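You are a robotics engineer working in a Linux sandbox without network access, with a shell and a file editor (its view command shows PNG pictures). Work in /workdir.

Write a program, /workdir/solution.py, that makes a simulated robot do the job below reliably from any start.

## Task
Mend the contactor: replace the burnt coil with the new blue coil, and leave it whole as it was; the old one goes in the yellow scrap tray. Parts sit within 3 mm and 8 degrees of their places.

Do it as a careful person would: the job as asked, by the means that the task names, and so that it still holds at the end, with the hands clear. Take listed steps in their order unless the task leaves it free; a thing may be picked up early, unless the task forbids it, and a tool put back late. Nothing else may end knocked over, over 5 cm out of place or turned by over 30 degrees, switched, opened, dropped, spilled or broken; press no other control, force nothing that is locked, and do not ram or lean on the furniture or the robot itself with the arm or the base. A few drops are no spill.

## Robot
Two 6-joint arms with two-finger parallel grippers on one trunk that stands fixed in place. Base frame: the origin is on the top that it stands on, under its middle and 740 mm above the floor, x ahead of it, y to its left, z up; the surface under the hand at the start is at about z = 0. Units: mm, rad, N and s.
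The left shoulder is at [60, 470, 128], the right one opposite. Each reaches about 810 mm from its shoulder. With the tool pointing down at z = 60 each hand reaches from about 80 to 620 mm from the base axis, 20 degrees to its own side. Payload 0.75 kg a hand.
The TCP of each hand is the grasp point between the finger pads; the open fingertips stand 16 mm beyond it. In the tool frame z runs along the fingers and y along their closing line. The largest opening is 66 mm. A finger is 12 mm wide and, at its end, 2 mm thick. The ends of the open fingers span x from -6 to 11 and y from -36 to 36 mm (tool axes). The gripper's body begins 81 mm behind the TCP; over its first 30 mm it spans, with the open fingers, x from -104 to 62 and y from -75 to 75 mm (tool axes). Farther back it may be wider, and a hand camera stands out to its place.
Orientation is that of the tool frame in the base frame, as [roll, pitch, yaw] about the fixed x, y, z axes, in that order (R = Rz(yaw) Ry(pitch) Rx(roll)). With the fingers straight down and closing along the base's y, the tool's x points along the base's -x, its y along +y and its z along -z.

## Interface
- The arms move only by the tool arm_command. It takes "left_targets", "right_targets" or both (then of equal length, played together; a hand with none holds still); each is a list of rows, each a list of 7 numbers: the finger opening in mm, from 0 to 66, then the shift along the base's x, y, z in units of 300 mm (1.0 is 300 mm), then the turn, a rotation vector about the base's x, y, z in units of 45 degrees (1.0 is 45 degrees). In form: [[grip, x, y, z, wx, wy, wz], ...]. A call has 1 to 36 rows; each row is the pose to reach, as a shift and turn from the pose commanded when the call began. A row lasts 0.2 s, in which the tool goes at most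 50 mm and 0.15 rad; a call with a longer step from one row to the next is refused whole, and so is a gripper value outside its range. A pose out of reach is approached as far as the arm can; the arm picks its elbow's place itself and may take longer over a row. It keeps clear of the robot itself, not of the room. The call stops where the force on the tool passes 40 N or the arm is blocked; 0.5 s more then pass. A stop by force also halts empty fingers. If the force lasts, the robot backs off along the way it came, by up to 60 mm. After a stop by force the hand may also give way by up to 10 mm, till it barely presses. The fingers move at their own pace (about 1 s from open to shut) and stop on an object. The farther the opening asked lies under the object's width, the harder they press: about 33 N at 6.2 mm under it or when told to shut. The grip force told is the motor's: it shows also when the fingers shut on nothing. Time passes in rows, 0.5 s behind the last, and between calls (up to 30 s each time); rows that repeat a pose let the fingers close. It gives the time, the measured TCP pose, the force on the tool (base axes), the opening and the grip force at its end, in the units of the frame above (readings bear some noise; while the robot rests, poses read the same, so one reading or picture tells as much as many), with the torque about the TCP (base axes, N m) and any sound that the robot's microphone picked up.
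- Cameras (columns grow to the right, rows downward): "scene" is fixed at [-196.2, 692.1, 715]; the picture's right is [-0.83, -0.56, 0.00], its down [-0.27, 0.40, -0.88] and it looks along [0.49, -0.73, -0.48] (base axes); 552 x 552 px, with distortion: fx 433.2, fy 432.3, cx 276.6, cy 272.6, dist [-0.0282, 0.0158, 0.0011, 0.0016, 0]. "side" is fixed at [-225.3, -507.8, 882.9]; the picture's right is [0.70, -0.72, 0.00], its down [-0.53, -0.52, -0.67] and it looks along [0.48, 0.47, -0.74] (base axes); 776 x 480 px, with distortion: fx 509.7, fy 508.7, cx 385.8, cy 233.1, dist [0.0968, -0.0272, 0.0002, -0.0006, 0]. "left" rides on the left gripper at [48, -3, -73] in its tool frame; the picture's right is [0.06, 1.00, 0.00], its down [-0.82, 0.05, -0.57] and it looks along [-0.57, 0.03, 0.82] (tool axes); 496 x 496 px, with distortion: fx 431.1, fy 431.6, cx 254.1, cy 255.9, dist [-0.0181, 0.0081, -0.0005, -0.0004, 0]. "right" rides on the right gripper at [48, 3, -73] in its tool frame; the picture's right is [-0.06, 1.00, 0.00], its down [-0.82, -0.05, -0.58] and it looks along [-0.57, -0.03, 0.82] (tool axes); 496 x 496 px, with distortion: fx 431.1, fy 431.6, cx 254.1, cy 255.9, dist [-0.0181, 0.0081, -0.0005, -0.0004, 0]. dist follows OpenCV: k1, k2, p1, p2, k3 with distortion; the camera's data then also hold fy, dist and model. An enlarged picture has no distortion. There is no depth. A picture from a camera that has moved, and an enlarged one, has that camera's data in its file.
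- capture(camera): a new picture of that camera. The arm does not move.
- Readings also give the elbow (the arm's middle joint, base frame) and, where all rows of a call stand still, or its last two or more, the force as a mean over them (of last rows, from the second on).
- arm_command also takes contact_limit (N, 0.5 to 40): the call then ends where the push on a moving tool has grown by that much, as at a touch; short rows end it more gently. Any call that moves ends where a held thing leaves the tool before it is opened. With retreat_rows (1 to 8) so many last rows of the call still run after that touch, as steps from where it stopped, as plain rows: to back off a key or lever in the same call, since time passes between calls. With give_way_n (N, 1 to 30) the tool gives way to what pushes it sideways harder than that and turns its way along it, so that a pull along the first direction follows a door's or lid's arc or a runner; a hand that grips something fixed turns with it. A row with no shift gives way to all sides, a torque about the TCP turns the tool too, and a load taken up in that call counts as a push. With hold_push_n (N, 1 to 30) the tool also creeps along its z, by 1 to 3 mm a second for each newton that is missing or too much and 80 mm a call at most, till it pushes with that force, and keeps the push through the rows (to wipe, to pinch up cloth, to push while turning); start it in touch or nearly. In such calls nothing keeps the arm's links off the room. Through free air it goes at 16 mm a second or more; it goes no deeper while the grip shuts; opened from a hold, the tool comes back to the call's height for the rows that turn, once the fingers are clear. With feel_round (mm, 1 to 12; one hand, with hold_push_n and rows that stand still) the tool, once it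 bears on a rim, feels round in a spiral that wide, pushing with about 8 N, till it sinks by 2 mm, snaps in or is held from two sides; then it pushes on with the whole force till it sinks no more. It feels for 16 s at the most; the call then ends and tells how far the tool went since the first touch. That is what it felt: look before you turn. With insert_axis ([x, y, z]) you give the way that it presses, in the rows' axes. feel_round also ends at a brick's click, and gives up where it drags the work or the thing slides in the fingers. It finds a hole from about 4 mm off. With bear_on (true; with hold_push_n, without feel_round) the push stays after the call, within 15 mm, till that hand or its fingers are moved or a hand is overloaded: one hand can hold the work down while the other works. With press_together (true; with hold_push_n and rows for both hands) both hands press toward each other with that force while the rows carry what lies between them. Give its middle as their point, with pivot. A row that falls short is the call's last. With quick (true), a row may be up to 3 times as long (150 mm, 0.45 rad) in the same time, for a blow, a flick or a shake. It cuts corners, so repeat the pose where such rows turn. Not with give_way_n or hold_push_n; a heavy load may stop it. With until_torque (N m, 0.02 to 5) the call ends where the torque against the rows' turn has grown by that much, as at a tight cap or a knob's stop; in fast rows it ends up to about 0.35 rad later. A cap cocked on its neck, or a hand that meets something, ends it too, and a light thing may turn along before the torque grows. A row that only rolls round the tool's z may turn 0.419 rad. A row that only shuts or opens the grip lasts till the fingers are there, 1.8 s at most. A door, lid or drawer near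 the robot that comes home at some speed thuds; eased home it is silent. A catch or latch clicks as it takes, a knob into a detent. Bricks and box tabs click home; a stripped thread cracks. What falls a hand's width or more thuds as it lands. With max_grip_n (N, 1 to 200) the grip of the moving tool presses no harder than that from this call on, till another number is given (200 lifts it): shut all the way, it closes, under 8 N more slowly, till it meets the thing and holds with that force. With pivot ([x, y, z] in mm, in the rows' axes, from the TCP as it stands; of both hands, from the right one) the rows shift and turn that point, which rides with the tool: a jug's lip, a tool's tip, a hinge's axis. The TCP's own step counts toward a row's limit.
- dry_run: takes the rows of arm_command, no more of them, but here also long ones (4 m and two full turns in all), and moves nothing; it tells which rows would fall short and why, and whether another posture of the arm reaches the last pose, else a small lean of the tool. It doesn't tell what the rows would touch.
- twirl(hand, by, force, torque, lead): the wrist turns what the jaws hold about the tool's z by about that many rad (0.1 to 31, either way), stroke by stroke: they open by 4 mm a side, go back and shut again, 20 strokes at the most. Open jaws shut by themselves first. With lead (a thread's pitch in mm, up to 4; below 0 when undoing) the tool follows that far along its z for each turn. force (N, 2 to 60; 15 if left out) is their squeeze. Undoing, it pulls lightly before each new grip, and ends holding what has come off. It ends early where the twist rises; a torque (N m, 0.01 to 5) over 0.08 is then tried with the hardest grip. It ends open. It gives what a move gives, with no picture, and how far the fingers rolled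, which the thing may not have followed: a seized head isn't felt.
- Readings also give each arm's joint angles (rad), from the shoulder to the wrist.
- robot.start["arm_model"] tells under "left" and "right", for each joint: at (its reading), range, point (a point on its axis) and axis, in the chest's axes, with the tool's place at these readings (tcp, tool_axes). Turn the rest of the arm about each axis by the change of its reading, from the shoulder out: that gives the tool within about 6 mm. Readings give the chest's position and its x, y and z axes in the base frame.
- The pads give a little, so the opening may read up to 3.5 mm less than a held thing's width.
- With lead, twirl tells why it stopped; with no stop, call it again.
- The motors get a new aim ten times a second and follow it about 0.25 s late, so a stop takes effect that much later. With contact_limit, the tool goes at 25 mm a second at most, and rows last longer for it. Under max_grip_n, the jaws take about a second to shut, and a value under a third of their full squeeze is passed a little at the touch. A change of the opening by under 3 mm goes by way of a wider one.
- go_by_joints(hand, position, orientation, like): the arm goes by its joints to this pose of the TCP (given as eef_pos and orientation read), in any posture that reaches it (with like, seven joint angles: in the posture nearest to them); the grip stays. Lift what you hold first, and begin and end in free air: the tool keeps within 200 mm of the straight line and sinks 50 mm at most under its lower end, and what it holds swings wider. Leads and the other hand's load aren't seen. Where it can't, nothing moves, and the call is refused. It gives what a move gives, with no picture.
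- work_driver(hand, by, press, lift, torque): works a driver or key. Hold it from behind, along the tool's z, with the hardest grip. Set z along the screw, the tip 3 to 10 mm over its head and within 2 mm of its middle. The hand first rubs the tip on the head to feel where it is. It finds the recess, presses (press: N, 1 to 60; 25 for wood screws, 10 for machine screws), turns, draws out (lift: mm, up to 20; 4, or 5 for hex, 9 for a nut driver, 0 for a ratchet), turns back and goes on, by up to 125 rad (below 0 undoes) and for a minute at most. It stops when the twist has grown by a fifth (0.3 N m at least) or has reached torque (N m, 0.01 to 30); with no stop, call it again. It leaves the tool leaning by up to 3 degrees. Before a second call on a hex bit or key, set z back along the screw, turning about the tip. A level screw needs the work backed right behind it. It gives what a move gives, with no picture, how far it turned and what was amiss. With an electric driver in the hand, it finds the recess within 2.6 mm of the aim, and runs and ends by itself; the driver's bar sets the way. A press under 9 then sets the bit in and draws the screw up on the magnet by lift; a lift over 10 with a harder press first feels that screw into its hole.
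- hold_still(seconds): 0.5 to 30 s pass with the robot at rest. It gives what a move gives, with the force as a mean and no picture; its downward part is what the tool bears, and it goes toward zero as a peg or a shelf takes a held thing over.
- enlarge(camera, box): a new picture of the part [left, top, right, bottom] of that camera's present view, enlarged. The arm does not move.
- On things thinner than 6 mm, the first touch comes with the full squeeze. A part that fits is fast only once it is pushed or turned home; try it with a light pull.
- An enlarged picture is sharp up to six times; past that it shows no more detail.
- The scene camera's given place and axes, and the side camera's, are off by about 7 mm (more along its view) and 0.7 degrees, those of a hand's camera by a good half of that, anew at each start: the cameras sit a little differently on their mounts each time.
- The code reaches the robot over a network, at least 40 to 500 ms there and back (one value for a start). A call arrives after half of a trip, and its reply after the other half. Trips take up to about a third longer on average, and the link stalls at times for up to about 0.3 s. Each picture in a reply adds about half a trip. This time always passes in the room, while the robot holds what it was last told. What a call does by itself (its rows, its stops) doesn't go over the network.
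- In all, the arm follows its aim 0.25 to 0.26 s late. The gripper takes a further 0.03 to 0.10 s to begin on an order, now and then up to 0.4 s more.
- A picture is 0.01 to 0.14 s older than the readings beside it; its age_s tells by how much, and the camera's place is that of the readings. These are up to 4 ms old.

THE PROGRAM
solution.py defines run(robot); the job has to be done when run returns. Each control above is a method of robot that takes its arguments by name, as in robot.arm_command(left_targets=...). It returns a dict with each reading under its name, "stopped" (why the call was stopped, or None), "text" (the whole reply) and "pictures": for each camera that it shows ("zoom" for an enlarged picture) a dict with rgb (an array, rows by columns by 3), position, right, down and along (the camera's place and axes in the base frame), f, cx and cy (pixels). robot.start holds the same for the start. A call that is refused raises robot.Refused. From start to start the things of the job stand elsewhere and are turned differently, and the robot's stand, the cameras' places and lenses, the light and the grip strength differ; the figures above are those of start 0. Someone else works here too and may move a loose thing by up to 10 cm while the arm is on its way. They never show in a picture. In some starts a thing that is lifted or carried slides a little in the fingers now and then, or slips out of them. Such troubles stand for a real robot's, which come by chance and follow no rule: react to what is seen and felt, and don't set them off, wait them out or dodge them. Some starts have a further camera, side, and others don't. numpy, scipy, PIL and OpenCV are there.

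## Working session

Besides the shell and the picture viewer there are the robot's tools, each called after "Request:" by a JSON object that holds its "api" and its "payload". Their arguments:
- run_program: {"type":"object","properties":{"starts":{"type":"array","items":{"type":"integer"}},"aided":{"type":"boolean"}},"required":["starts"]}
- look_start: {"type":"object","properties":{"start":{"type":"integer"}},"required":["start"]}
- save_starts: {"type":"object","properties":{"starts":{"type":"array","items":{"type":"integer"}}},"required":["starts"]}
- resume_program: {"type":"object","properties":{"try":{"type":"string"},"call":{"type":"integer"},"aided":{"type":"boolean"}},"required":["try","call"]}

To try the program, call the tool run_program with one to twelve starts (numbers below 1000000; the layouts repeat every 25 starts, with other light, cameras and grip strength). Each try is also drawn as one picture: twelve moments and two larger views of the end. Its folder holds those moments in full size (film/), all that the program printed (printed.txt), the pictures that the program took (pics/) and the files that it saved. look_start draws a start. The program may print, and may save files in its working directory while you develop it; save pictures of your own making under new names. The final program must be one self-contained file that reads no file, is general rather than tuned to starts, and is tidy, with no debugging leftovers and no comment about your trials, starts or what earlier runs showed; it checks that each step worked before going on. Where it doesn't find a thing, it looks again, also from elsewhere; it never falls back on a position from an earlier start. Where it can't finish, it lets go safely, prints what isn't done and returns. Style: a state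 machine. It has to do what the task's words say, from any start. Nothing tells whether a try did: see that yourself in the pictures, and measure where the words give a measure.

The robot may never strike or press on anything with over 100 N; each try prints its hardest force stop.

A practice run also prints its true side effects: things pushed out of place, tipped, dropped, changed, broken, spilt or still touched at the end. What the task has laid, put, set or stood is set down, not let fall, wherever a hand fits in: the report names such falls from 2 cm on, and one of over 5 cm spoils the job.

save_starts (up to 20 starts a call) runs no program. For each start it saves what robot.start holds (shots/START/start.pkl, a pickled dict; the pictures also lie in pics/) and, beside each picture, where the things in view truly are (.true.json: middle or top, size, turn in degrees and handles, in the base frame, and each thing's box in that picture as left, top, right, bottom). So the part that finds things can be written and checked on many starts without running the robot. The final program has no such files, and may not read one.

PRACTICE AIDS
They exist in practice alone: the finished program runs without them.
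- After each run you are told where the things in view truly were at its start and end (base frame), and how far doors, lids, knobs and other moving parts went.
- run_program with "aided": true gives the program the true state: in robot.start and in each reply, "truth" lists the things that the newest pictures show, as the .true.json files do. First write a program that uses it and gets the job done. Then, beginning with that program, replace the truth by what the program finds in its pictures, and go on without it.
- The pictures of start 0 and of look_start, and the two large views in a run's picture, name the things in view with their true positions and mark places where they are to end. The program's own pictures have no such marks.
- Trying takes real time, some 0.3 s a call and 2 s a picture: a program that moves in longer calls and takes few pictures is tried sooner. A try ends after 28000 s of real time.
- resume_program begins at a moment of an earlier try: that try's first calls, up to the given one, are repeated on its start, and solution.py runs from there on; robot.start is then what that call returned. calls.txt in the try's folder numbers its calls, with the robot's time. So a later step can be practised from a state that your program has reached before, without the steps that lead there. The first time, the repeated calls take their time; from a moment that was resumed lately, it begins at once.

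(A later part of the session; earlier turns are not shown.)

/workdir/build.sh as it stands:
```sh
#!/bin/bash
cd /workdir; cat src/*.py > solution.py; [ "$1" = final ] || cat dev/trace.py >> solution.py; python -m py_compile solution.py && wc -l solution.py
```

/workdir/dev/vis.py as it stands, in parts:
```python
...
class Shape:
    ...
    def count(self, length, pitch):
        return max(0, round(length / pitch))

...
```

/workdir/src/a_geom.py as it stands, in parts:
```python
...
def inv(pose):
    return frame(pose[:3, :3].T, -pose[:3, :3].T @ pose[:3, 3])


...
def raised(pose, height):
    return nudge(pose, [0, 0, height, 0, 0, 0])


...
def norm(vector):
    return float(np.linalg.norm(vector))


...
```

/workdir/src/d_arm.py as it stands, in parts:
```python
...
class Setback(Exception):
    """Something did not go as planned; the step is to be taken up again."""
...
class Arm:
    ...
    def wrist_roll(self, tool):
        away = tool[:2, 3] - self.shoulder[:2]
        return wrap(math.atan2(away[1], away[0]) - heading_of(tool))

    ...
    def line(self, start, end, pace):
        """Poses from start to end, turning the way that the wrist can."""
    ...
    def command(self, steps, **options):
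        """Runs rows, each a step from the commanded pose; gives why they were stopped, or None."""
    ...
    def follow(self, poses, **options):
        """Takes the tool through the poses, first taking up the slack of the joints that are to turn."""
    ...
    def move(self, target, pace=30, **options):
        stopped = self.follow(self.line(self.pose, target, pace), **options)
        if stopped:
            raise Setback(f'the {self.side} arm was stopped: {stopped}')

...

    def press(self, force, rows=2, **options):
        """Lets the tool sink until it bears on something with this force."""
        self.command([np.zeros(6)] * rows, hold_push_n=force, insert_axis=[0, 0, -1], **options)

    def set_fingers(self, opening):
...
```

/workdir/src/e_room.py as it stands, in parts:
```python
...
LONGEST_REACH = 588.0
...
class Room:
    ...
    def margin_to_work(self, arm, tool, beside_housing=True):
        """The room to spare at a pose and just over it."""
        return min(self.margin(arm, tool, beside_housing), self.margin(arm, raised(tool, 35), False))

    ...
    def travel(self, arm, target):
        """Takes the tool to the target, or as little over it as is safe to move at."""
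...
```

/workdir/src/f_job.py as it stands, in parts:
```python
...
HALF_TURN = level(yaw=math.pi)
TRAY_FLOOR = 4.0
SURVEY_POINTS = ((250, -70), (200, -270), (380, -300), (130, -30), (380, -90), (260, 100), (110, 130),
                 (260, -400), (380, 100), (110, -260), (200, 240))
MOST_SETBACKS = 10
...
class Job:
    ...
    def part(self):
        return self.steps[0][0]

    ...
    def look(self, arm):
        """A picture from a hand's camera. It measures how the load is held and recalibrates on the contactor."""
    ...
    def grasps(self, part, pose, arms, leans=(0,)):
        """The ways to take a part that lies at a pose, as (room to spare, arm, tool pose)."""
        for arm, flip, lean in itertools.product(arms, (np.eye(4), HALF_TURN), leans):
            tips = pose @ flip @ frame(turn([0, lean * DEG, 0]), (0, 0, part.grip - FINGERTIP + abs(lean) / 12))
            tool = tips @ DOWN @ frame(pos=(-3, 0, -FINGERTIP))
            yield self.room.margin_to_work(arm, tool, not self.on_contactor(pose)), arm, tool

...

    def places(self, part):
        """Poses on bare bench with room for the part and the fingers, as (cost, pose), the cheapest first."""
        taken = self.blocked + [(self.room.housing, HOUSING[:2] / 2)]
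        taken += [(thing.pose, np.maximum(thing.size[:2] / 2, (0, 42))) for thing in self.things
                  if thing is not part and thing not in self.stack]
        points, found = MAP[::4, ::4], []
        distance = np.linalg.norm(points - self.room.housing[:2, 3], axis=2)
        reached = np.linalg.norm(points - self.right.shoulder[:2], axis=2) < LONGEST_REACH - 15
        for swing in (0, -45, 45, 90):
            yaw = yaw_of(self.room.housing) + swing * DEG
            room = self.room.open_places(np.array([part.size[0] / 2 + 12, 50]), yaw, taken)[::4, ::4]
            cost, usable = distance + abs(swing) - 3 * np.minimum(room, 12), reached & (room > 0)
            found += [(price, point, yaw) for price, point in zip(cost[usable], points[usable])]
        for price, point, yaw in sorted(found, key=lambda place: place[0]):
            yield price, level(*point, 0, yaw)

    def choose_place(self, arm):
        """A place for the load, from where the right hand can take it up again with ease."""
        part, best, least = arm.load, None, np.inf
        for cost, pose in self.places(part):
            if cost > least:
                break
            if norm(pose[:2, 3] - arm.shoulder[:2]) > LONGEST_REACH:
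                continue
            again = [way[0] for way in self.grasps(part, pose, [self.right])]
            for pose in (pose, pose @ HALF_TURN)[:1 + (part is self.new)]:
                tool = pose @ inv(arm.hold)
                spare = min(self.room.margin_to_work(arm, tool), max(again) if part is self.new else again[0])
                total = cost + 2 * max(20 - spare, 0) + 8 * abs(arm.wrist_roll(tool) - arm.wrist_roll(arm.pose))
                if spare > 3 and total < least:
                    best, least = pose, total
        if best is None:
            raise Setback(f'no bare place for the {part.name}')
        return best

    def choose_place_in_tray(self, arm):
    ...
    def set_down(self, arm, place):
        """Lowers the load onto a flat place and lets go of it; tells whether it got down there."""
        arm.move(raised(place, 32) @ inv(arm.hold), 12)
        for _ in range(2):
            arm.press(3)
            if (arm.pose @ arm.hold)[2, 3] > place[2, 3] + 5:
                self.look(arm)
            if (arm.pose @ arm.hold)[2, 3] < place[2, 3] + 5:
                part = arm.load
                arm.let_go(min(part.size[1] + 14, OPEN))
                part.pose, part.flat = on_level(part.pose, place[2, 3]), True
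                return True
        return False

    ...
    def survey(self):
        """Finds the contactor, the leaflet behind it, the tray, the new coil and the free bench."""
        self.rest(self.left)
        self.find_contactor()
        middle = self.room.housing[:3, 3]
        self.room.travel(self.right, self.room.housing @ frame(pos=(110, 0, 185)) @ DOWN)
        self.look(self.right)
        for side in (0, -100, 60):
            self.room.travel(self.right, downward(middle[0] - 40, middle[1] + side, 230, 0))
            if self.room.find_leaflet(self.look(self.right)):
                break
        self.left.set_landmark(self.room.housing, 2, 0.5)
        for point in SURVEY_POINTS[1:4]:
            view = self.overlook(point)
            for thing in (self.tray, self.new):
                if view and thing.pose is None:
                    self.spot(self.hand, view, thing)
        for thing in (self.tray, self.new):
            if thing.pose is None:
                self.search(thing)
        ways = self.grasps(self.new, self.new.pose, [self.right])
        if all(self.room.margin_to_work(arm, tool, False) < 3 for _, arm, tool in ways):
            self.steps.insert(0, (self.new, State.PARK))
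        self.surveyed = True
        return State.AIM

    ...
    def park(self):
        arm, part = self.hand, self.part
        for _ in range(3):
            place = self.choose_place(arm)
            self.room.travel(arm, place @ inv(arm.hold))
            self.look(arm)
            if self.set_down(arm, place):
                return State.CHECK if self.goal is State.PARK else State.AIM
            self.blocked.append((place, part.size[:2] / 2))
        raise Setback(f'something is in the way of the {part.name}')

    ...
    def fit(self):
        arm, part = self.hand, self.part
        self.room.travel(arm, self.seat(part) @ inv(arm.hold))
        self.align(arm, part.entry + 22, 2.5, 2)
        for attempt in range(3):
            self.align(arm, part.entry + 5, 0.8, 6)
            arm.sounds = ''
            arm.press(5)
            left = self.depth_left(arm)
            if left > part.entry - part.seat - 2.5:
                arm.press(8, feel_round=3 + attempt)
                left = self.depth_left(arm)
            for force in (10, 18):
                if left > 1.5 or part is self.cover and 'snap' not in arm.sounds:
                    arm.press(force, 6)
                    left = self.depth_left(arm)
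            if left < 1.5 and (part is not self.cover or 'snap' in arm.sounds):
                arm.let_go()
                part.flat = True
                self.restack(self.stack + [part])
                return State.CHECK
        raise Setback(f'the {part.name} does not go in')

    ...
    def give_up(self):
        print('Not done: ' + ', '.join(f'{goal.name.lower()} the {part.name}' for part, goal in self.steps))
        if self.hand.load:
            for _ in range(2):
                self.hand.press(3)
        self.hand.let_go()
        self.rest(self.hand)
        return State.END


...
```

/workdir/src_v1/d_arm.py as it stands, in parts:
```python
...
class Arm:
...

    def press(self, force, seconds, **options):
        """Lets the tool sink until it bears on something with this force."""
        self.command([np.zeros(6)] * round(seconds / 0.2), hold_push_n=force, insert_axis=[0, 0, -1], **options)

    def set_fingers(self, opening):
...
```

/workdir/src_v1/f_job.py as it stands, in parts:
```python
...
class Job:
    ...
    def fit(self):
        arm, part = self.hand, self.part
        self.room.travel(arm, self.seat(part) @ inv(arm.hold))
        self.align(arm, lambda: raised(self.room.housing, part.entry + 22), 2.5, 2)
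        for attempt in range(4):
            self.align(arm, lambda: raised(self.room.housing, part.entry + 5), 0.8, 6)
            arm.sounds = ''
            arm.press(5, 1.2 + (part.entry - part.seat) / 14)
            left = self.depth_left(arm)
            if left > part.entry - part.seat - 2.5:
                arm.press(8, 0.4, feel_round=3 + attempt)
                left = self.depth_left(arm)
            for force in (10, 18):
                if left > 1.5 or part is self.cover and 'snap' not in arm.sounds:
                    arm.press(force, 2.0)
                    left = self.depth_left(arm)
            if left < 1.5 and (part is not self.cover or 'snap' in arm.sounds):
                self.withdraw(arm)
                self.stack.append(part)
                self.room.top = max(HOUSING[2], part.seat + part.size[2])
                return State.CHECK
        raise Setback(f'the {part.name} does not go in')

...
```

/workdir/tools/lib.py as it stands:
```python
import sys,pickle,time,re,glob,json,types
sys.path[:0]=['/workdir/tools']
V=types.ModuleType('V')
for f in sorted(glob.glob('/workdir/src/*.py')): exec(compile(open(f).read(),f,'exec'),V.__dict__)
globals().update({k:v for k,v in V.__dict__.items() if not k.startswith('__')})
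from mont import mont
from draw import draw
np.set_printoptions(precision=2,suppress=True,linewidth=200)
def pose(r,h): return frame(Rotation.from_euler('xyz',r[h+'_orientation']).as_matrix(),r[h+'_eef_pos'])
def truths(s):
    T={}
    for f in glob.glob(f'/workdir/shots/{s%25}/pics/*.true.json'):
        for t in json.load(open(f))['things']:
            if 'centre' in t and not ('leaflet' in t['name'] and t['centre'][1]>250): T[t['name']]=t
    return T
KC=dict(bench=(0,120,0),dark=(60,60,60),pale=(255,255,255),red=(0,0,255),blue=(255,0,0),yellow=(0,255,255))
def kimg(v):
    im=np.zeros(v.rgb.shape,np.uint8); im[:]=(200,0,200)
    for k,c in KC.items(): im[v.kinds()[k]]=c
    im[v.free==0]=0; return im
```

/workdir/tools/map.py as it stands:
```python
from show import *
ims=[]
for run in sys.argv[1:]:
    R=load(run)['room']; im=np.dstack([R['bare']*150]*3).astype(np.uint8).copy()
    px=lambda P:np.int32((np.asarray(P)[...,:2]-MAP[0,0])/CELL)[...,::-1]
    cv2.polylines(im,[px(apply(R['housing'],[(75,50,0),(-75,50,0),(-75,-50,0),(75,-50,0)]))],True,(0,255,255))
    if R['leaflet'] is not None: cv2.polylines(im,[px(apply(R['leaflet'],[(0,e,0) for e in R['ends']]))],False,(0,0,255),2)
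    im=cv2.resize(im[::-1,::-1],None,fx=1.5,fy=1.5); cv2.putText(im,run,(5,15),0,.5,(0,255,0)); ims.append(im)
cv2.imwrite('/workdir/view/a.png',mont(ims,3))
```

Request:
{"api": "run_program", "payload": {"starts": [1,2,5,7,9,12], "aided": true}}

```text
start 1: the program ran to its end; ended at 160 s after 87 calls; force stops 0; side effects: none; picture: runs/011_start1/film.png
truly, at the start (base frame, mm): new blue coil middle [109.0, 4.0, 13.0], turned -176.0 degrees; white coil retainer middle [250.0, -70.0, 51.0], turned -90.0 degrees; red armature middle [250.0, -70.0, 72.0], turned -90.0 degrees; grey arc cover middle [250.0, -70.0, 90.0], turned -90.0 degrees; burnt coil middle [250.0, -70.0, 33.0], turned -90.0 degrees; scrap tray top [200.0, -255.0, 4.0], turned -92.0 degrees; leaflet middle [516.0, -31.0, 133.0], turned -82.0 degrees; clear fuse cover middle [320.0, 210.0, 18.0], turned -90.0 degrees; green fuse middle [220.0, 225.0, 15.0], turned -90.0 degrees; clear fuse cover middle [320.0, 270.0, 18.0], turned -90.0 degrees; yellow scrap tray middle [200.0, -255.0, 15.0], turned -92.0 degrees; red fuse middle [220.0, 271.0, 15.0], turned -90.0 degrees; green fuse middle [220.0, 317.0, 15.0], turned -90.0 degrees; clear fuse cover middle [320.0, 330.0, 18.0], turned -90.0 degrees; insulating tape middle [495.0, -400.0, 10.0], turned 90.0 degrees
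truly, at the end (base frame, mm): new blue coil middle [109.0, 4.0, 13.0], turned -176.0 degrees; white coil retainer middle [250.0, -70.0, 51.0], turned -90.0 degrees; red armature middle [250.0, -70.0, 72.0], turned -90.0 degrees; grey arc cover middle [412.0, -341.0, 12.0], turned -99.0 degrees; burnt coil middle [250.0, -70.0, 33.0], turned -90.0 degrees; scrap tray top [200.0, -255.0, 4.0], turned -92.0 degrees; clear fuse cover middle [320.0, 330.0, 18.0], turned -90.0 degrees; green fuse middle [220.0, 317.0, 15.0], turned -90.0 degrees; clear fuse cover middle [320.0, 270.0, 18.0], turned -90.0 degrees; red fuse middle [220.0, 271.0, 15.0], turned -90.0 degrees; clear fuse cover middle [320.0, 210.0, 18.0], turned -90.0 degrees; yellow scrap tray middle [200.0, -255.0, 15.0], turned -92.0 degrees; green fuse middle [220.0, 225.0, 15.0], turned -90.0 degrees; insulating tape middle [495.0, -400.0, 10.0], turned 90.0 degrees; leaflet middle [554.0, 510.0, 133.0], turned -90.0 degrees; marker pen middle [595.0, -470.0, 9.0], turned 115.0 degrees
PARK: something is in the way of the arc cover
PARK: something is in the way of the arc cover
PARK: no bare place for the arc cover
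PARK: no bare place for the arc cover
PARK: no bare place for the arc cover
PARK: no bare place for the arc cover
PARK: no bare place for the arc cover
PARK: no bare place for the arc cover
PARK: no bare place for the arc cover
PARK: no bare place for the arc cover
PARK: no bare place for the arc cover
Not done: park the arc cover, park the armature, park the retainer, scrap the burnt coil, fit the new coil, fit the retainer, fit the armature, fit the arc cover

start 2: the program ran to its end; ended at 104 s after 66 calls; force stops 0; side effects: none; picture: runs/011_start2/film.png
truly, at the start (base frame, mm): new blue coil middle [236.0, 95.0, 13.0], turned -149.0 degrees; white coil retainer middle [250.0, -70.0, 51.0], turned -90.0 degrees; grey arc cover middle [250.0, -70.0, 90.0], turned -90.0 degrees; burnt coil middle [250.0, -70.0, 33.0], turned -90.0 degrees; scrap tray top [202.0, -289.0, 4.0], turned -69.0 degrees; leaflet middle [476.0, -80.0, 133.0], turned -94.0 degrees; insulating tape middle [495.0, -400.0, 10.0], turned 90.0 degrees; clear fuse cover middle [320.0, 210.0, 18.0], turned -90.0 degrees; marker pen middle [595.0, -470.0, 9.0], turned 115.0 degrees; clear fuse cover middle [320.0, 270.0, 18.0], turned -90.0 degrees; green fuse middle [220.0, 225.0, 15.0], turned -90.0 degrees; red fuse middle [220.0, 271.0, 15.0], turned -90.0 degrees; yellow scrap tray middle [202.0, -289.0, 15.0], turned -69.0 degrees; clear fuse cover middle [320.0, 330.0, 18.0], turned -90.0 degrees; green fuse middle [220.0, 317.0, 15.0], turned -90.0 degrees
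truly, at the end (base frame, mm): new blue coil middle [337.0, 27.0, 13.0], turned 1.0 degrees; white coil retainer middle [250.0, -70.0, 51.0], turned -90.0 degrees; red armature middle [250.0, -70.0, 72.0], turned -90.0 degrees; grey arc cover middle [250.0, -70.0, 90.0], turned -90.0 degrees; burnt coil middle [250.0, -70.0, 33.0], turned -90.0 degrees; scrap tray top [202.0, -289.0, 4.0], turned -69.0 degrees; clear fuse cover middle [320.0, 330.0, 18.0], turned -90.0 degrees; green fuse middle [220.0, 317.0, 15.0], turned -90.0 degrees; clear fuse cover middle [320.0, 270.0, 18.0], turned -90.0 degrees; red fuse middle [220.0, 271.0, 15.0], turned -90.0 degrees; insulating tape middle [495.0, -400.0, 10.0], turned 90.0 degrees; yellow scrap tray middle [202.0, -289.0, 15.0], turned -69.0 degrees; clear fuse cover middle [320.0, 210.0, 18.0], turned -90.0 degrees; green fuse middle [220.0, 225.0, 15.0], turned -90.0 degrees; leaflet middle [554.0, 510.0, 133.0], turned -90.0 degrees; marker pen middle [595.0, -470.0, 9.0], turned 115.0 degrees
PARK: something is in the way of the new coil
PARK: no bare place for the new coil
PARK: no bare place for the new coil
PARK: no bare place for the new coil
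PARK: no bare place for the new coil
PARK: no bare place for the new coil
PARK: no bare place for the new coil
PARK: no bare place for the new coil
PARK: no bare place for the new coil
PARK: no bare place for the new coil
PARK: no bare place for the new coil
Not done: park the new coil, park the arc cover, park the armature, park the retainer, scrap the burnt coil, fit the new coil, fit the retainer, fit the armature, fit the arc cover

start 5: the program ran to its end; ended at 124 s after 76 calls; force stops 0; side effects: none; picture: runs/011_start5/film.png
truly, at the start (base frame, mm): new blue coil middle [311.0, 90.0, 13.0], turned 43.0 degrees; white coil retainer middle [250.0, -70.0, 51.0], turned -90.0 degrees; grey arc cover middle [250.0, -70.0, 90.0], turned -90.0 degrees; burnt coil middle [250.0, -70.0, 33.0], turned -90.0 degrees; scrap tray top [136.0, -283.0, 4.0], turned -114.0 degrees; leaflet middle [491.0, -106.0, 133.0], turned -89.0 degrees; clear fuse cover middle [320.0, 210.0, 18.0], turned -90.0 degrees; green fuse middle [220.0, 225.0, 15.0], turned -90.0 degrees; insulating tape middle [495.0, -400.0, 10.0], turned 90.0 degrees; clear fuse cover middle [320.0, 270.0, 18.0], turned -90.0 degrees; red fuse middle [220.0, 271.0, 15.0], turned -90.0 degrees; yellow scrap tray middle [136.0, -283.0, 15.0], turned -114.0 degrees; green fuse middle [220.0, 317.0, 15.0], turned -90.0 degrees; clear fuse cover middle [320.0, 330.0, 18.0], turned -90.0 degrees; marker pen middle [595.0, -470.0, 9.0], turned 115.0 degrees
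truly, at the end (base frame, mm): new blue coil middle [105.0, 88.0, 13.0], turned 179.0 degrees; white coil retainer middle [250.0, -70.0, 51.0], turned -90.0 degrees; grey arc cover middle [250.0, -70.0, 90.0], turned -90.0 degrees; burnt coil middle [250.0, -70.0, 33.0], turned -90.0 degrees; scrap tray top [136.0, -283.0, 4.0], turned -114.0 degrees; clear fuse cover middle [320.0, 330.0, 18.0], turned -90.0 degrees; green fuse middle [220.0, 317.0, 15.0], turned -90.0 degrees; clear fuse cover middle [320.0, 270.0, 18.0], turned -90.0 degrees; red fuse middle [220.0, 271.0, 15.0], turned -90.0 degrees; clear fuse cover middle [320.0, 210.0, 18.0], turned -90.0 degrees; green fuse middle [220.0, 225.0, 15.0], turned -90.0 degrees; insulating tape middle [495.0, -400.0, 10.0], turned 90.0 degrees; yellow scrap tray middle [136.0, -283.0, 15.0], turned -114.0 degrees; leaflet middle [554.0, 510.0, 133.0], turned -90.0 degrees; leaflet middle [491.0, -106.0, 133.0], turned -89.0 degrees; marker pen middle [595.0, -470.0, 9.0], turned 115.0 degrees
PARK: something is in the way of the new coil
PARK: no bare place for the new coil
PARK: no bare place for the new coil
PARK: no bare place for the new coil
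PARK: no bare place for the new coil
PARK: no bare place for the new coil
PARK: no bare place for the new coil
PARK: no bare place for the new coil
PARK: no bare place for the new coil
PARK: no bare place for the new coil
PARK: no bare place for the new coil
Not done: park the new coil, park the arc cover, park the armature, park the retainer, scrap the burnt coil, fit the new coil, fit the retainer, fit the armature, fit the arc cover

start 7: the program ran to its end; ended at 154 s after 78 calls; force stops 0; side effects: none; picture: runs/011_start7/film.png
truly, at the start (base frame, mm): new blue coil middle [223.0, 127.0, 13.0], turned -9.0 degrees; white coil retainer middle [250.0, -20.0, 51.0], turned -90.0 degrees; grey arc cover middle [250.0, -20.0, 90.0], turned -90.0 degrees; burnt coil middle [250.0, -20.0, 33.0], turned -90.0 degrees; scrap tray top [126.0, -187.0, 4.0], turned -89.0 degrees; clear fuse cover middle [320.0, 260.0, 18.0], turned -90.0 degrees; leaflet middle [561.0, -37.0, 133.0], turned -101.0 degrees; green fuse middle [220.0, 275.0, 15.0], turned -90.0 degrees; clear fuse cover middle [320.0, 320.0, 18.0], turned -90.0 degrees; yellow scrap tray middle [126.0, -187.0, 15.0], turned -89.0 degrees; red fuse middle [220.0, 321.0, 15.0], turned -90.0 degrees; clear fuse cover middle [320.0, 380.0, 18.0], turned -90.0 degrees; green fuse middle [220.0, 367.0, 15.0], turned -90.0 degrees; insulating tape middle [495.0, -350.0, 10.0], turned 90.0 degrees
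truly, at the end (base frame, mm): new blue coil middle [136.0, 82.0, 13.0], turned 90.0 degrees; white coil retainer middle [250.0, -20.0, 51.0], turned -90.0 degrees; grey arc cover middle [250.0, -20.0, 90.0], turned -90.0 degrees; burnt coil middle [250.0, -20.0, 33.0], turned -90.0 degrees; scrap tray top [126.0, -187.0, 4.0], turned -89.0 degrees; clear fuse cover middle [320.0, 380.0, 18.0], turned -90.0 degrees; clear fuse cover middle [320.0, 320.0, 18.0], turned -90.0 degrees; green fuse middle [220.0, 367.0, 15.0], turned -90.0 degrees; red fuse middle [220.0, 321.0, 15.0], turned -90.0 degrees; clear fuse cover middle [320.0, 260.0, 18.0], turned -90.0 degrees; green fuse middle [220.0, 275.0, 15.0], turned -90.0 degrees; insulating tape middle [495.0, -350.0, 10.0], turned 90.0 degrees; leaflet middle [554.0, 560.0, 133.0], turned -90.0 degrees; marker pen middle [595.0, -420.0, 9.0], turned 115.0 degrees; yellow scrap tray middle [126.0, -187.0, 15.0], turned -89.0 degrees
PARK: something is in the way of the new coil
PARK: no bare place for the new coil
PARK: no bare place for the new coil
PARK: no bare place for the new coil
PARK: no bare place for the new coil
PARK: no bare place for the new coil
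PARK: no bare place for the new coil
PARK: no bare place for the new coil
PARK: no bare place for the new coil
PARK: no bare place for the new coil
PARK: no bare place for the new coil
Not done: park the new coil, park the arc cover, park the armature, park the retainer, scrap the burnt coil, fit the new coil, fit the retainer, fit the armature, fit the arc cover

start 9: the program ran to its end; ended at 113 s after 78 calls; force stops 0; side effects: none; picture: runs/011_start9/film.png
truly, at the start (base frame, mm): new blue coil middle [62.0, 114.0, 13.0], turned -61.0 degrees; white coil retainer middle [250.0, -70.0, 51.0], turned -90.0 degrees; red armature middle [250.0, -70.0, 72.0], turned -90.0 degrees; grey arc cover middle [250.0, -70.0, 90.0], turned -90.0 degrees; burnt coil middle [250.0, -70.0, 33.0], turned -90.0 degrees; scrap tray top [189.0, -265.0, 4.0], turned -95.0 degrees; leaflet middle [554.0, 510.0, 133.0], turned -90.0 degrees; clear fuse cover middle [320.0, 330.0, 18.0], turned -90.0 degrees; insulating tape middle [495.0, -400.0, 10.0], turned 90.0 degrees; yellow scrap tray middle [189.0, -265.0, 15.0], turned -95.0 degrees; clear fuse cover middle [320.0, 270.0, 18.0], turned -90.0 degrees; green fuse middle [220.0, 317.0, 15.0], turned -90.0 degrees; red fuse middle [220.0, 271.0, 15.0], turned -90.0 degrees; clear fuse cover middle [320.0, 210.0, 18.0], turned -90.0 degrees; marker pen middle [595.0, -470.0, 9.0], turned 115.0 degrees; green fuse middle [220.0, 225.0, 15.0], turned -90.0 degrees
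truly, at the end (base frame, mm): new blue coil middle [365.0, 5.0, 13.0], turned 88.0 degrees; white coil retainer middle [250.0, -70.0, 51.0], turned -90.0 degrees; red armature middle [250.0, -70.0, 72.0], turned -90.0 degrees; grey arc cover middle [250.0, -70.0, 90.0], turned -90.0 degrees; burnt coil middle [250.0, -70.0, 33.0], turned -90.0 degrees; scrap tray top [189.0, -265.0, 4.0], turned -95.0 degrees; clear fuse cover middle [320.0, 330.0, 18.0], turned -90.0 degrees; green fuse middle [220.0, 317.0, 15.0], turned -90.0 degrees; clear fuse cover middle [320.0, 270.0, 18.0], turned -90.0 degrees; red fuse middle [220.0, 271.0, 15.0], turned -90.0 degrees; insulating tape middle [495.0, -400.0, 10.0], turned 90.0 degrees; clear fuse cover middle [320.0, 210.0, 18.0], turned -90.0 degrees; yellow scrap tray middle [189.0, -265.0, 15.0], turned -95.0 degrees; green fuse middle [220.0, 225.0, 15.0], turned -90.0 degrees; leaflet middle [554.0, 510.0, 133.0], turned -90.0 degrees; marker pen middle [595.0, -470.0, 9.0], turned 115.0 degrees
PARK: something is in the way of the new coil
PARK: no bare place for the new coil
PARK: no bare place for the new coil
PARK: no bare place for the new coil
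PARK: no bare place for the new coil
PARK: no bare place for the new coil
PARK: no bare place for the new coil
PARK: no bare place for the new coil
PARK: no bare place for the new coil
PARK: no bare place for the new coil
PARK: no bare place for the new coil
Not done: park the new coil, park the arc cover, park the armature, park the retainer, scrap the burnt coil, fit the new coil, fit the retainer, fit the armature, fit the arc cover

start 12: the program ran to its end; ended at 134 s after 93 calls; force stops 0; side effects: none; picture: runs/011_start12/film.png
truly, at the start (base frame, mm): new blue coil middle [358.0, -85.0, 13.0], turned 78.0 degrees; white coil retainer middle [250.0, -20.0, 51.0], turned -90.0 degrees; red armature middle [250.0, -20.0, 72.0], turned -90.0 degrees; grey arc cover middle [250.0, -20.0, 90.0], turned -90.0 degrees; burnt coil middle [250.0, -20.0, 33.0], turned -90.0 degrees; scrap tray top [204.0, -217.0, 4.0], turned -90.0 degrees; insulating tape middle [495.0, -350.0, 10.0], turned 90.0 degrees; leaflet middle [523.0, -55.0, 133.0], turned -84.0 degrees; yellow scrap tray middle [204.0, -217.0, 15.0], turned -90.0 degrees; clear fuse cover middle [320.0, 260.0, 18.0], turned -90.0 degrees; green fuse middle [220.0, 275.0, 15.0], turned -90.0 degrees; marker pen middle [595.0, -420.0, 9.0], turned 115.0 degrees; clear fuse cover middle [320.0, 320.0, 18.0], turned -90.0 degrees; red fuse middle [220.0, 321.0, 15.0], turned -90.0 degrees; green fuse middle [220.0, 367.0, 15.0], turned -90.0 degrees; clear fuse cover middle [320.0, 380.0, 18.0], turned -90.0 degrees
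truly, at the end (base frame, mm): new blue coil middle [358.0, -85.0, 13.0], turned 78.0 degrees; white coil retainer middle [250.0, -20.0, 51.0], turned -90.0 degrees; red armature middle [250.0, -20.0, 72.0], turned -90.0 degrees; grey arc cover middle [402.0, -353.0, 12.0], turned -91.0 degrees; burnt coil middle [250.0, -20.0, 33.0], turned -90.0 degrees; scrap tray top [204.0, -217.0, 4.0], turned -90.0 degrees; clear fuse cover middle [320.0, 380.0, 18.0], turned -90.0 degrees; clear fuse cover middle [320.0, 320.0, 18.0], turned -90.0 degrees; green fuse middle [220.0, 367.0, 15.0], turned -90.0 degrees; red fuse middle [220.0, 321.0, 15.0], turned -90.0 degrees; clear fuse cover middle [320.0, 260.0, 18.0], turned -90.0 degrees; green fuse middle [220.0, 275.0, 15.0], turned -90.0 degrees; insulating tape middle [495.0, -350.0, 10.0], turned 90.0 degrees; yellow scrap tray middle [204.0, -217.0, 15.0], turned -90.0 degrees; leaflet middle [554.0, 560.0, 133.0], turned -90.0 degrees; marker pen middle [595.0, -420.0, 9.0], turned 115.0 degrees
PARK: something is in the way of the arc cover
PARK: something is in the way of the arc cover
PARK: no bare place for the arc cover
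PARK: no bare place for the arc cover
PARK: no bare place for the arc cover
PARK: no bare place for the arc cover
PARK: no bare place for the arc cover
PARK: no bare place for the arc cover
PARK: no bare place for the arc cover
PARK: no bare place for the arc cover
PARK: no bare place for the arc cover
Not done: park the arc cover, park the armature, park the retainer, scrap the burnt coil, fit the new coil, fit the retainer, fit the armature, fit the arc cover
```

```bash
cd /workdir && awk '/== PARK/{p=1} p' runs/011_start1/trace.txt | grep -v 'TRUE' | cut -c1-150 | head -24; awk '/== PARK/{p=1} p' runs/011_start5/trace.txt | cut -c1-150 | head -24;  grep -A14 "call 2[6-9]\|^2[6-9]" runs/011_start1/calls.txt | head -5 | cut -c1-300
```

```text
  53.3 == PARK arc cover
  56.5  r #30 follow n2 g0 (251.2 -66.5 123.2 y-90.3 t0.2) o53.2 F [ 1.5  0.7 -4. ]   
  58.7  r #31 follow n6 g0 (362.3 -66.6 119.1 y-90.4 t0.7) o53.2 F [-4.  -4.5 -3. ]   
  58.7    v12 cover 0.82/241 (362.3 -70.2 97.8 y-90.0 t0.5) d 0.1 0.1 m0
  58.7    v12 housing 0.93/89 (251.2 -69.9 0.3 y-90.0 t0.1) d 0.8 0.1 m0
  62.5  r #33 follow n6 g0 (357.8 -65.0 55.4 y-90.4 t0.5) o53.2 F [ 0.6 -0.7 -0.2]   
  63.8  r #34 press n2 g0 (358.0 -64.7 52.2 y-90.4 t0.5) o53.2 F [0.8 0.7 0.6] hold=3  
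  63.8    v13 cover 0.87/240 (358.0 -68.5 30.9 y-90.0 t0.2) d 0.2 0.1 m0
  63.8    v13 housing 1.00/18 (251.1 -70.4 0.2 y-89.9 t0.0) d 0.3 0.0 m0
  66.3  r #36 press n2 g0 (357.9 -65.0 48.2 y-90.4 t0.4) o53.2 F [0.3 1.7 0.8] hold=3  
  66.3    v14 cover 0.87/240 (357.9 -68.8 26.9 y-90.0 t0.2) d 0.0 0.0 m0
  66.3    v14 housing 1.00/15 (251.4 -70.4 0.0 y-89.9 t0.0) d 0.0 0.0 m0
  69.9  r #38 follow n6 g0 (359.2 -63.9 108.8 y-90.6 t0.7) o53.2 F [ 0.3  1.  -2.6]   
  73.1  r #39 follow n11 g0 (148.8 -105.1 133.0 y-90.4 t0.7) o53.2 F [ 1.3  5.3 -0.3]   
  74.3  r #40 follow n1 g0 (150.5 -106.3 126.2 y-89.8 t0.9) o53.2 F [1.1 1.  0.7]   
  74.3    v15 cover 0.86/240 (150.7 -109.9 104.8 y-89.4 t0.6) d 0.1 0.1 m0
  74.3    v15 housing 1.00/37 (250.7 -70.5 -0.1 y-89.9 t0.0) d 0.7 0.0 m0
  77.9  r #42 follow n7 g0 (150.2 -106.4 51.8 y-90.7 t0.3) o53.2 F [0.3 1.2 1.4]   
  79.3  r #43 press n2 g0 (150.1 -106.7 49.4 y-90.8 t0.3) o53.2 F [-0.4  1.1  0.9] hold=3  
  79.3    v16 cover 0.87/240 (150.0 -110.5 28.2 y-90.4 t0.3) d 0.2 0.3 m0
  79.3    v16 housing 0.88/67 (251.2 -70.8 0.8 y-89.9 t0.1) d 0.9 0.1 m1
  82.0  r #45 press n2 g0 (150.2 -106.2 46.0 y-90.8 t0.3) o53.2 F [0.1 1.2 1.1] hold=3  
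  82.0    v17 cover 0.87/240 (150.0 -110.1 24.8 y-90.4 t0.5) d 0.0 0.0 m0
  82.0    v17 housing 0.82/62 (251.1 -70.4 0.2 y-89.9 t0.0) d 0.3 0.0 m0
  53.1 == PARK new coil
  56.1  l #34 follow n4 g0 (322.2 94.3 80.7 y-134.6 t1.8) o43.6 F [ 0.  -1.2 -4.6]   
  60.9  l #35 follow n20 g0 (134.5 -79.7 121.6 y91.2 t1.1) o43.6 F [-1.6  9.1 -3.3]   
  61.9  l #36 follow n1 g0 (131.6 -76.2 107.3 y89.3 t1.0) o43.6 F [  1.3 -12.   -0.8]   
  62.8  l #37 follow n1 g0 (131.1 -72.7 112.2 y89.1 t1.4) o43.6 F [  1.6 -10.8  -0.5]   
  62.8       TRUE new blue coil [123.0, -67.0, 98.0] -92.0 2
  62.8    v12 new 0.83/140 (131.3 -70.1 83.8 y88.9 t0.6) d 0.3 0.8 m1
  62.8    v12 housing 0.85/85 (258.6 -71.5 0.7 y-88.1 t0.3) d 3.4 2.2 m3
  65.9  l #39 follow n5 g0 (128.8 -71.0 67.7 y89.1 t1.8) o43.6 F [ 0.7 -7.4 -0.8]   
  67.2  l #40 press n2 g0 (128.5 -71.5 65.2 y89.0 t1.9) o43.6 F [ 0.5 -6.3 -0.6] hold=3  
  67.2       TRUE new blue coil [120.0, -65.0, 49.0] -91.0 1
  67.2    v13 new 0.86/140 (128.8 -69.1 36.9 y88.7 t0.9) d 0.2 0.5 m0
  67.2    v13 housing 1.00/8 (259.5 -74.5 0.0 y-90.0 t0.0) d 0.0 0.0 m0
  69.1  l #42 press n2 g0 (128.0 -70.3 60.7 y89.0 t1.8) o43.6 F [ 1.  -6.6 -0.8] hold=3  
  69.1       TRUE new blue coil [120.0, -65.0, 47.0] -91.0 1
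  69.1    v14 new 0.86/140 (128.2 -67.8 32.3 y88.6 t1.1) d 0.1 0.3 m0
  69.1    v14 housing 0.00/5 (259.5 -74.5 -0.0 y-90.0 t0.0) d 0.0 0.0 m0
  71.9  l #44 follow n5 g0 (127.3 -72.3 104.8 y89.7 t2.0) o43.6 F [-0.1  1.  -4.1]   
  74.1  l #45 follow n7 g0 (169.7 45.7 134.9 y88.9 t1.6) o43.6 F [ 1.4 -4.9 -2.2]   
  75.0  l #46 follow n1 g0 (168.5 47.3 126.2 y89.8 t2.3) o43.6 F [ 1.9 -6.  -1. ]   
  75.0       TRUE new blue coil [163.0, 53.0, 111.0] -90.0 2
  75.0    v15 new 0.86/140 (168.9 50.2 97.7 y89.2 t0.4) d 0.2 0.5 m0
  75.0    v15 housing 0.84/162 (256.8 -76.4 2.1 y-90.6 t0.3) d 4.0 0.6 m6
  78.4  l #48 follow n6 g0 (167.7 48.1 65.5 y89.7 t2.6) o43.6 F [ 0.7 -0.2  0.3]   
26 48.8 s capture
27 51.5 s arm_command
28 53.3 s arm_command
29 53.8 s capture
30 56.5 s arm_command
```

```bash
cd /workdir && python - <<'E'
def sub(path, old, new, cnt=1):
    s=open(path).read(); assert s.count(old)>=1, (path, old[:60]); open(path,'w').write(s.replace(old,new,cnt))
sub('src/d_arm.py','''    def press(self, force, rows=2, **options):
        """Lets the tool sink until it bears on something with this force."""
        self.command([np.zeros(6)] * rows, hold_push_n=force, insert_axis=[0, 0, -1], **options)
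''','''    def press(self, force, seconds, **options):
        """Lets the tool sink for so long, bearing on what it meets with this force."""
        self.command([np.zeros(6)] * round(seconds / 0.2), hold_push_n=force, insert_axis=[0, 0, -1], **options)
''')
f='src/f_job.py'
sub(f,'''        arm.move(raised(place, 32) @ inv(arm.hold), 12)
        for _ in range(2):
            arm.press(3)
''','''        arm.move(raised(place, 36) @ inv(arm.hold), 12)
        self.look(arm)
        arm.follow(arm.line(arm.pose, raised(place, 8) @ inv(arm.hold), 5), contact_limit=16)
        for _ in range(2):
            arm.press(3, 1.6)
''')
sub(f,'''            self.room.travel(arm, place @ inv(arm.hold))
            self.look(arm)
''','''            self.room.travel(arm, place @ inv(arm.hold))
''')
sub(f,"arm.press(5)","arm.press(5, 1.2 + (part.entry - part.seat) / 14)")
sub(f,"arm.press(8, feel_round","arm.press(8, 0.4, feel_round")
sub(f,"arm.press(force, 6)","arm.press(force, 2.0)")
sub(f,"self.hand.press(3)","self.hand.press(3, 6.0)")
E
cd tools; python map.py 011_start1 011_start2 011_start5 011_start7 011_start9 011_start12
```

```text
(no output)
```

View /workdir/view/a.png

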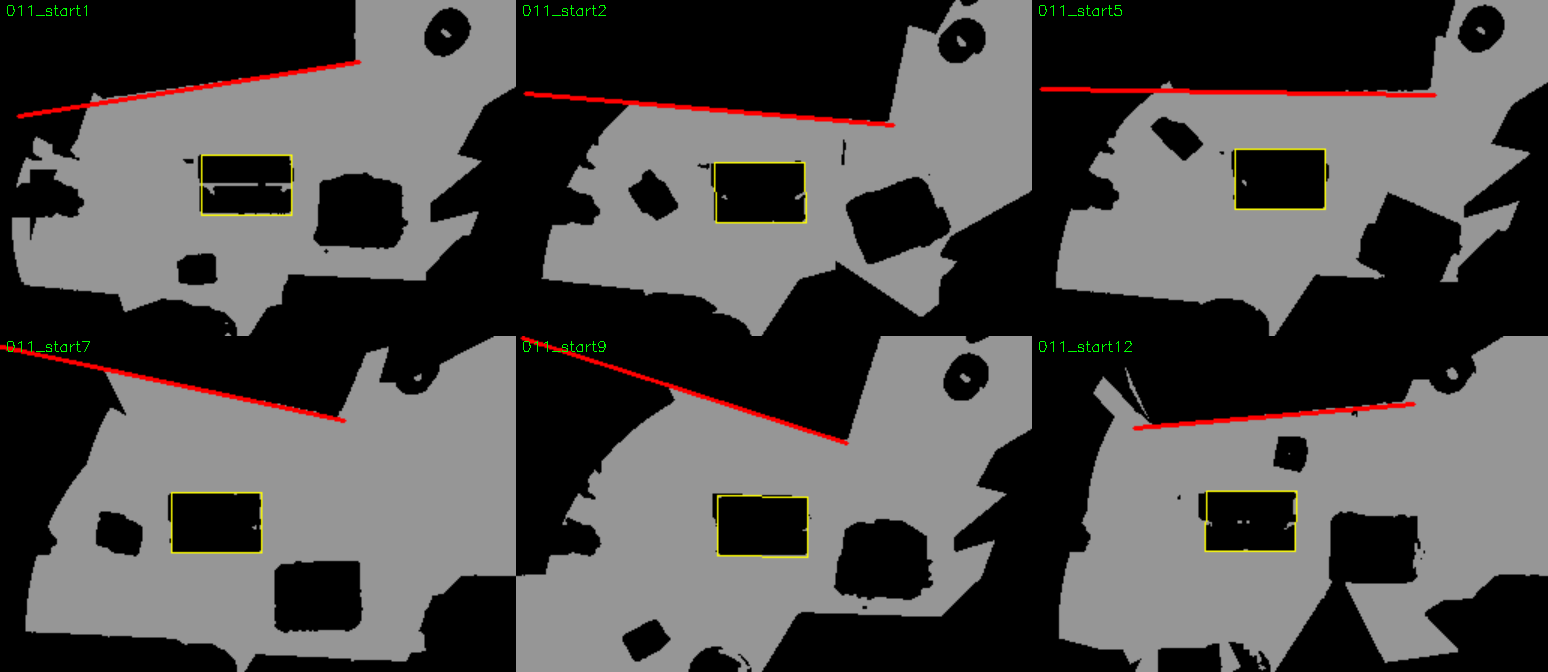

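```bash
cd /workdir && python - <<'E'
def sub(path, old, new, cnt=1):
    s=open(path).read(); assert s.count(old)>=1, (path, old[:60]); open(path,'w').write(s.replace(old,new,cnt))
f='src/f_job.py'
sub(f,'''SURVEY_POINTS = ((250, -70), (200, -270), (380, -300), (130, -30), (380, -90), (260, 100), (110, 130),
                 (260, -400), (380, 100), (110, -260), (200, 240))''','''SURVEY_POINTS = ((250, -70), (380, -300), (200, -290), (80, -190), (150, 10), (380, -90), (260, 100), (110, 130),
                 (260, -400), (380, 100), (200, 240))''')
sub(f,"SURVEY_POINTS[1:4]","SURVEY_POINTS[1:5]")
sub(f,'''    def places(self, part):
        """Poses on bare bench with room for the part and the fingers, as (cost, pose), the cheapest first."""''','''    def places(self, part, rim):
        """Poses on bare bench with a rim round the part and the fingers, as (cost, pose), the cheapest first."""''')
sub(f,"np.array([part.size[0] / 2 + 12, 50])","np.array([part.size[0] / 2, 39]) + rim")
sub(f,'''        for cost, pose in self.places(part):
            if cost > least:
                break
            if norm(pose[:2, 3] - arm.shoulder[:2]) > LONGEST_REACH:
                continue
            again = [way[0] for way in self.grasps(part, pose, [self.right])]
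            for pose in (pose, pose @ HALF_TURN)[:1 + (part is self.new)]:
                tool = pose @ inv(arm.hold)
                spare = min(self.room.margin_to_work(arm, tool), max(again) if part is self.new else again[0])
                total = cost + 2 * max(20 - spare, 0) + 8 * abs(arm.wrist_roll(tool) - arm.wrist_roll(arm.pose))
                if spare > 3 and total < least:
                    best, least = pose, total
        if best is None:
            raise Setback(f'no bare place for the {part.name}')
        return best
''','''        for rim, needed in ((11, 3), (4, -2)):
            for cost, pose in self.places(part, rim):
                if cost > least or norm(pose[:2, 3] - arm.shoulder[:2]) > LONGEST_REACH:
                    continue
                again = [way[0] for way in self.grasps(part, pose, [self.right])]
                for pose in (pose, pose @ HALF_TURN)[:1 + (part is self.new)]:
                    tool = pose @ inv(arm.hold)
                    spare = min(self.room.margin_to_work(arm, tool), max(again) if part is self.new else again[0])
                    total = cost + 2 * max(20 - spare, 0) + 8 * abs(arm.wrist_roll(tool) - arm.wrist_roll(arm.pose))
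                    if spare > needed and total < least:
                        best, least = pose, total
            if best is not None:
                return best
        raise Setback(f'no bare place for the {part.name}')
''')
E
./build.sh; cd tools; python plan.py | tail -3
```

```text
1495 solution.py
22: new/l(120,-70,90) 0.8s arc/r(140,40,-90) 0.2s arm/r(90,-170,-90) 0.2s ret/r(260,60,-90) 0.3s tray 22 y-167 0.2s sp-43
23: new/lL(250,60,-90) 0.6s arc/r(140,-80,-90) 0.3s arm/r(70,-210,-90) 0.2s ret/r(290,-180,-90) 0.2s tray 70 y-153 0.1s sp-23
24: new/r(110,-90,90) 0.8s arc/r(360,-60,-90) 0.3s arm/r(140,10,-90) 0.3s ret/r(140,-190,-90) 0.4s tray 29 y-168 0.2s sp-0
```

Request:
{"api": "run_program", "payload": {"starts": [5,7], "aided": true}}

```text
start 5: the program ran to its end; ended at 571 s after 410 calls; force stops 0; side effects: none; picture: runs/012_start5/film.png
truly, at the start (base frame, mm): new blue coil middle [311.0, 90.0, 13.0], turned 43.0 degrees; white coil retainer middle [250.0, -70.0, 51.0], turned -90.0 degrees; grey arc cover middle [250.0, -70.0, 90.0], turned -90.0 degrees; burnt coil middle [250.0, -70.0, 33.0], turned -90.0 degrees; scrap tray top [136.0, -283.0, 4.0], turned -114.0 degrees; leaflet middle [491.0, -106.0, 133.0], turned -89.0 degrees; clear fuse cover middle [320.0, 210.0, 18.0], turned -90.0 degrees; green fuse middle [220.0, 225.0, 15.0], turned -90.0 degrees; insulating tape middle [495.0, -400.0, 10.0], turned 90.0 degrees; clear fuse cover middle [320.0, 270.0, 18.0], turned -90.0 degrees; red fuse middle [220.0, 271.0, 15.0], turned -90.0 degrees; yellow scrap tray middle [136.0, -283.0, 15.0], turned -114.0 degrees; green fuse middle [220.0, 317.0, 15.0], turned -90.0 degrees; clear fuse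 cover middle [320.0, 330.0, 18.0], turned -90.0 degrees; marker pen middle [595.0, -470.0, 9.0], turned 115.0 degrees
truly, at the end (base frame, mm): new blue coil middle [221.0, 62.0, 13.0], turned 87.0 degrees; white coil retainer middle [118.0, 25.0, 5.0], turned -90.0 degrees; red armature middle [292.0, -213.0, 12.0], turned -90.0 degrees; grey arc cover middle [151.0, -75.0, 12.0], turned -90.0 degrees; burnt coil middle [137.0, -284.0, 17.0], turned -84.0 degrees; scrap tray top [136.0, -283.0, 4.0], turned -114.0 degrees; clear fuse cover middle [320.0, 330.0, 18.0], turned -90.0 degrees; green fuse middle [220.0, 317.0, 15.0], turned -90.0 degrees; clear fuse cover middle [320.0, 270.0, 18.0], turned -90.0 degrees; red fuse middle [220.0, 271.0, 15.0], turned -90.0 degrees; clear fuse cover middle [320.0, 210.0, 18.0], turned -90.0 degrees; green fuse middle [220.0, 225.0, 15.0], turned -90.0 degrees; insulating tape middle [495.0, -400.0, 10.0], turned 90.0 degrees; yellow scrap tray middle [136.0, -283.0, 15.0], turned -114.0 degrees; leaflet middle [554.0, 510.0, 133.0], turned -90.0 degrees; marker pen middle [595.0, -470.0, 9.0], turned 115.0 degrees
CHECK: the burnt coil is not in the tray
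CHECK: the burnt coil is not in the tray
CHECK: the burnt coil is not in the tray
CHECK: the burnt coil is not in the tray
CHECK: the burnt coil is not in the tray
CHECK: the burnt coil is not in the tray
CHECK: the burnt coil is not in the tray
CHECK: the burnt coil is not in the tray
CHECK: the burnt coil is not in the tray
CHECK: the burnt coil is not in the tray
CHECK: the burnt coil is not in the tray
Not done: scrap the burnt coil, fit the new coil, fit the retainer, fit the armature, fit the arc cover

start 7: the program ran to its end; ended at 575 s after 331 calls; force stops 0; side effects: none; picture: runs/012_start7/film.png
truly, at the start (base frame, mm): new blue coil middle [223.0, 127.0, 13.0], turned -9.0 degrees; white coil retainer middle [250.0, -20.0, 51.0], turned -90.0 degrees; grey arc cover middle [250.0, -20.0, 90.0], turned -90.0 degrees; burnt coil middle [250.0, -20.0, 33.0], turned -90.0 degrees; scrap tray top [126.0, -187.0, 4.0], turned -89.0 degrees; clear fuse cover middle [320.0, 260.0, 18.0], turned -90.0 degrees; leaflet middle [561.0, -37.0, 133.0], turned -101.0 degrees; green fuse middle [220.0, 275.0, 15.0], turned -90.0 degrees; clear fuse cover middle [320.0, 320.0, 18.0], turned -90.0 degrees; yellow scrap tray middle [126.0, -187.0, 15.0], turned -89.0 degrees; red fuse middle [220.0, 321.0, 15.0], turned -90.0 degrees; clear fuse cover middle [320.0, 380.0, 18.0], turned -90.0 degrees; green fuse middle [220.0, 367.0, 15.0], turned -90.0 degrees; insulating tape middle [495.0, -350.0, 10.0], turned 90.0 degrees
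truly, at the end (base frame, mm): new blue coil middle [251.0, -19.0, 33.0], turned 90.0 degrees; white coil retainer middle [250.0, -20.0, 51.0], turned -90.0 degrees; grey arc cover middle [250.0, -20.0, 90.0], turned -90.0 degrees; burnt coil middle [122.0, -185.0, 17.0], turned -90.0 degrees; scrap tray top [126.0, -187.0, 4.0], turned -89.0 degrees; clear fuse cover middle [320.0, 380.0, 18.0], turned -90.0 degrees; clear fuse cover middle [320.0, 320.0, 18.0], turned -90.0 degrees; green fuse middle [220.0, 367.0, 15.0], turned -90.0 degrees; red fuse middle [220.0, 321.0, 15.0], turned -90.0 degrees; clear fuse cover middle [320.0, 260.0, 18.0], turned -90.0 degrees; green fuse middle [220.0, 275.0, 15.0], turned -90.0 degrees; insulating tape middle [495.0, -350.0, 10.0], turned 90.0 degrees; leaflet middle [554.0, 560.0, 133.0], turned -90.0 degrees; marker pen middle [595.0, -420.0, 9.0], turned 115.0 degrees; yellow scrap tray middle [126.0, -187.0, 15.0], turned -89.0 degrees
PARK: the new coil slipped out of the fingers
CHECK: the burnt coil is not in the tray
The contactor is mended and the burnt coil lies in the scrap tray.
```

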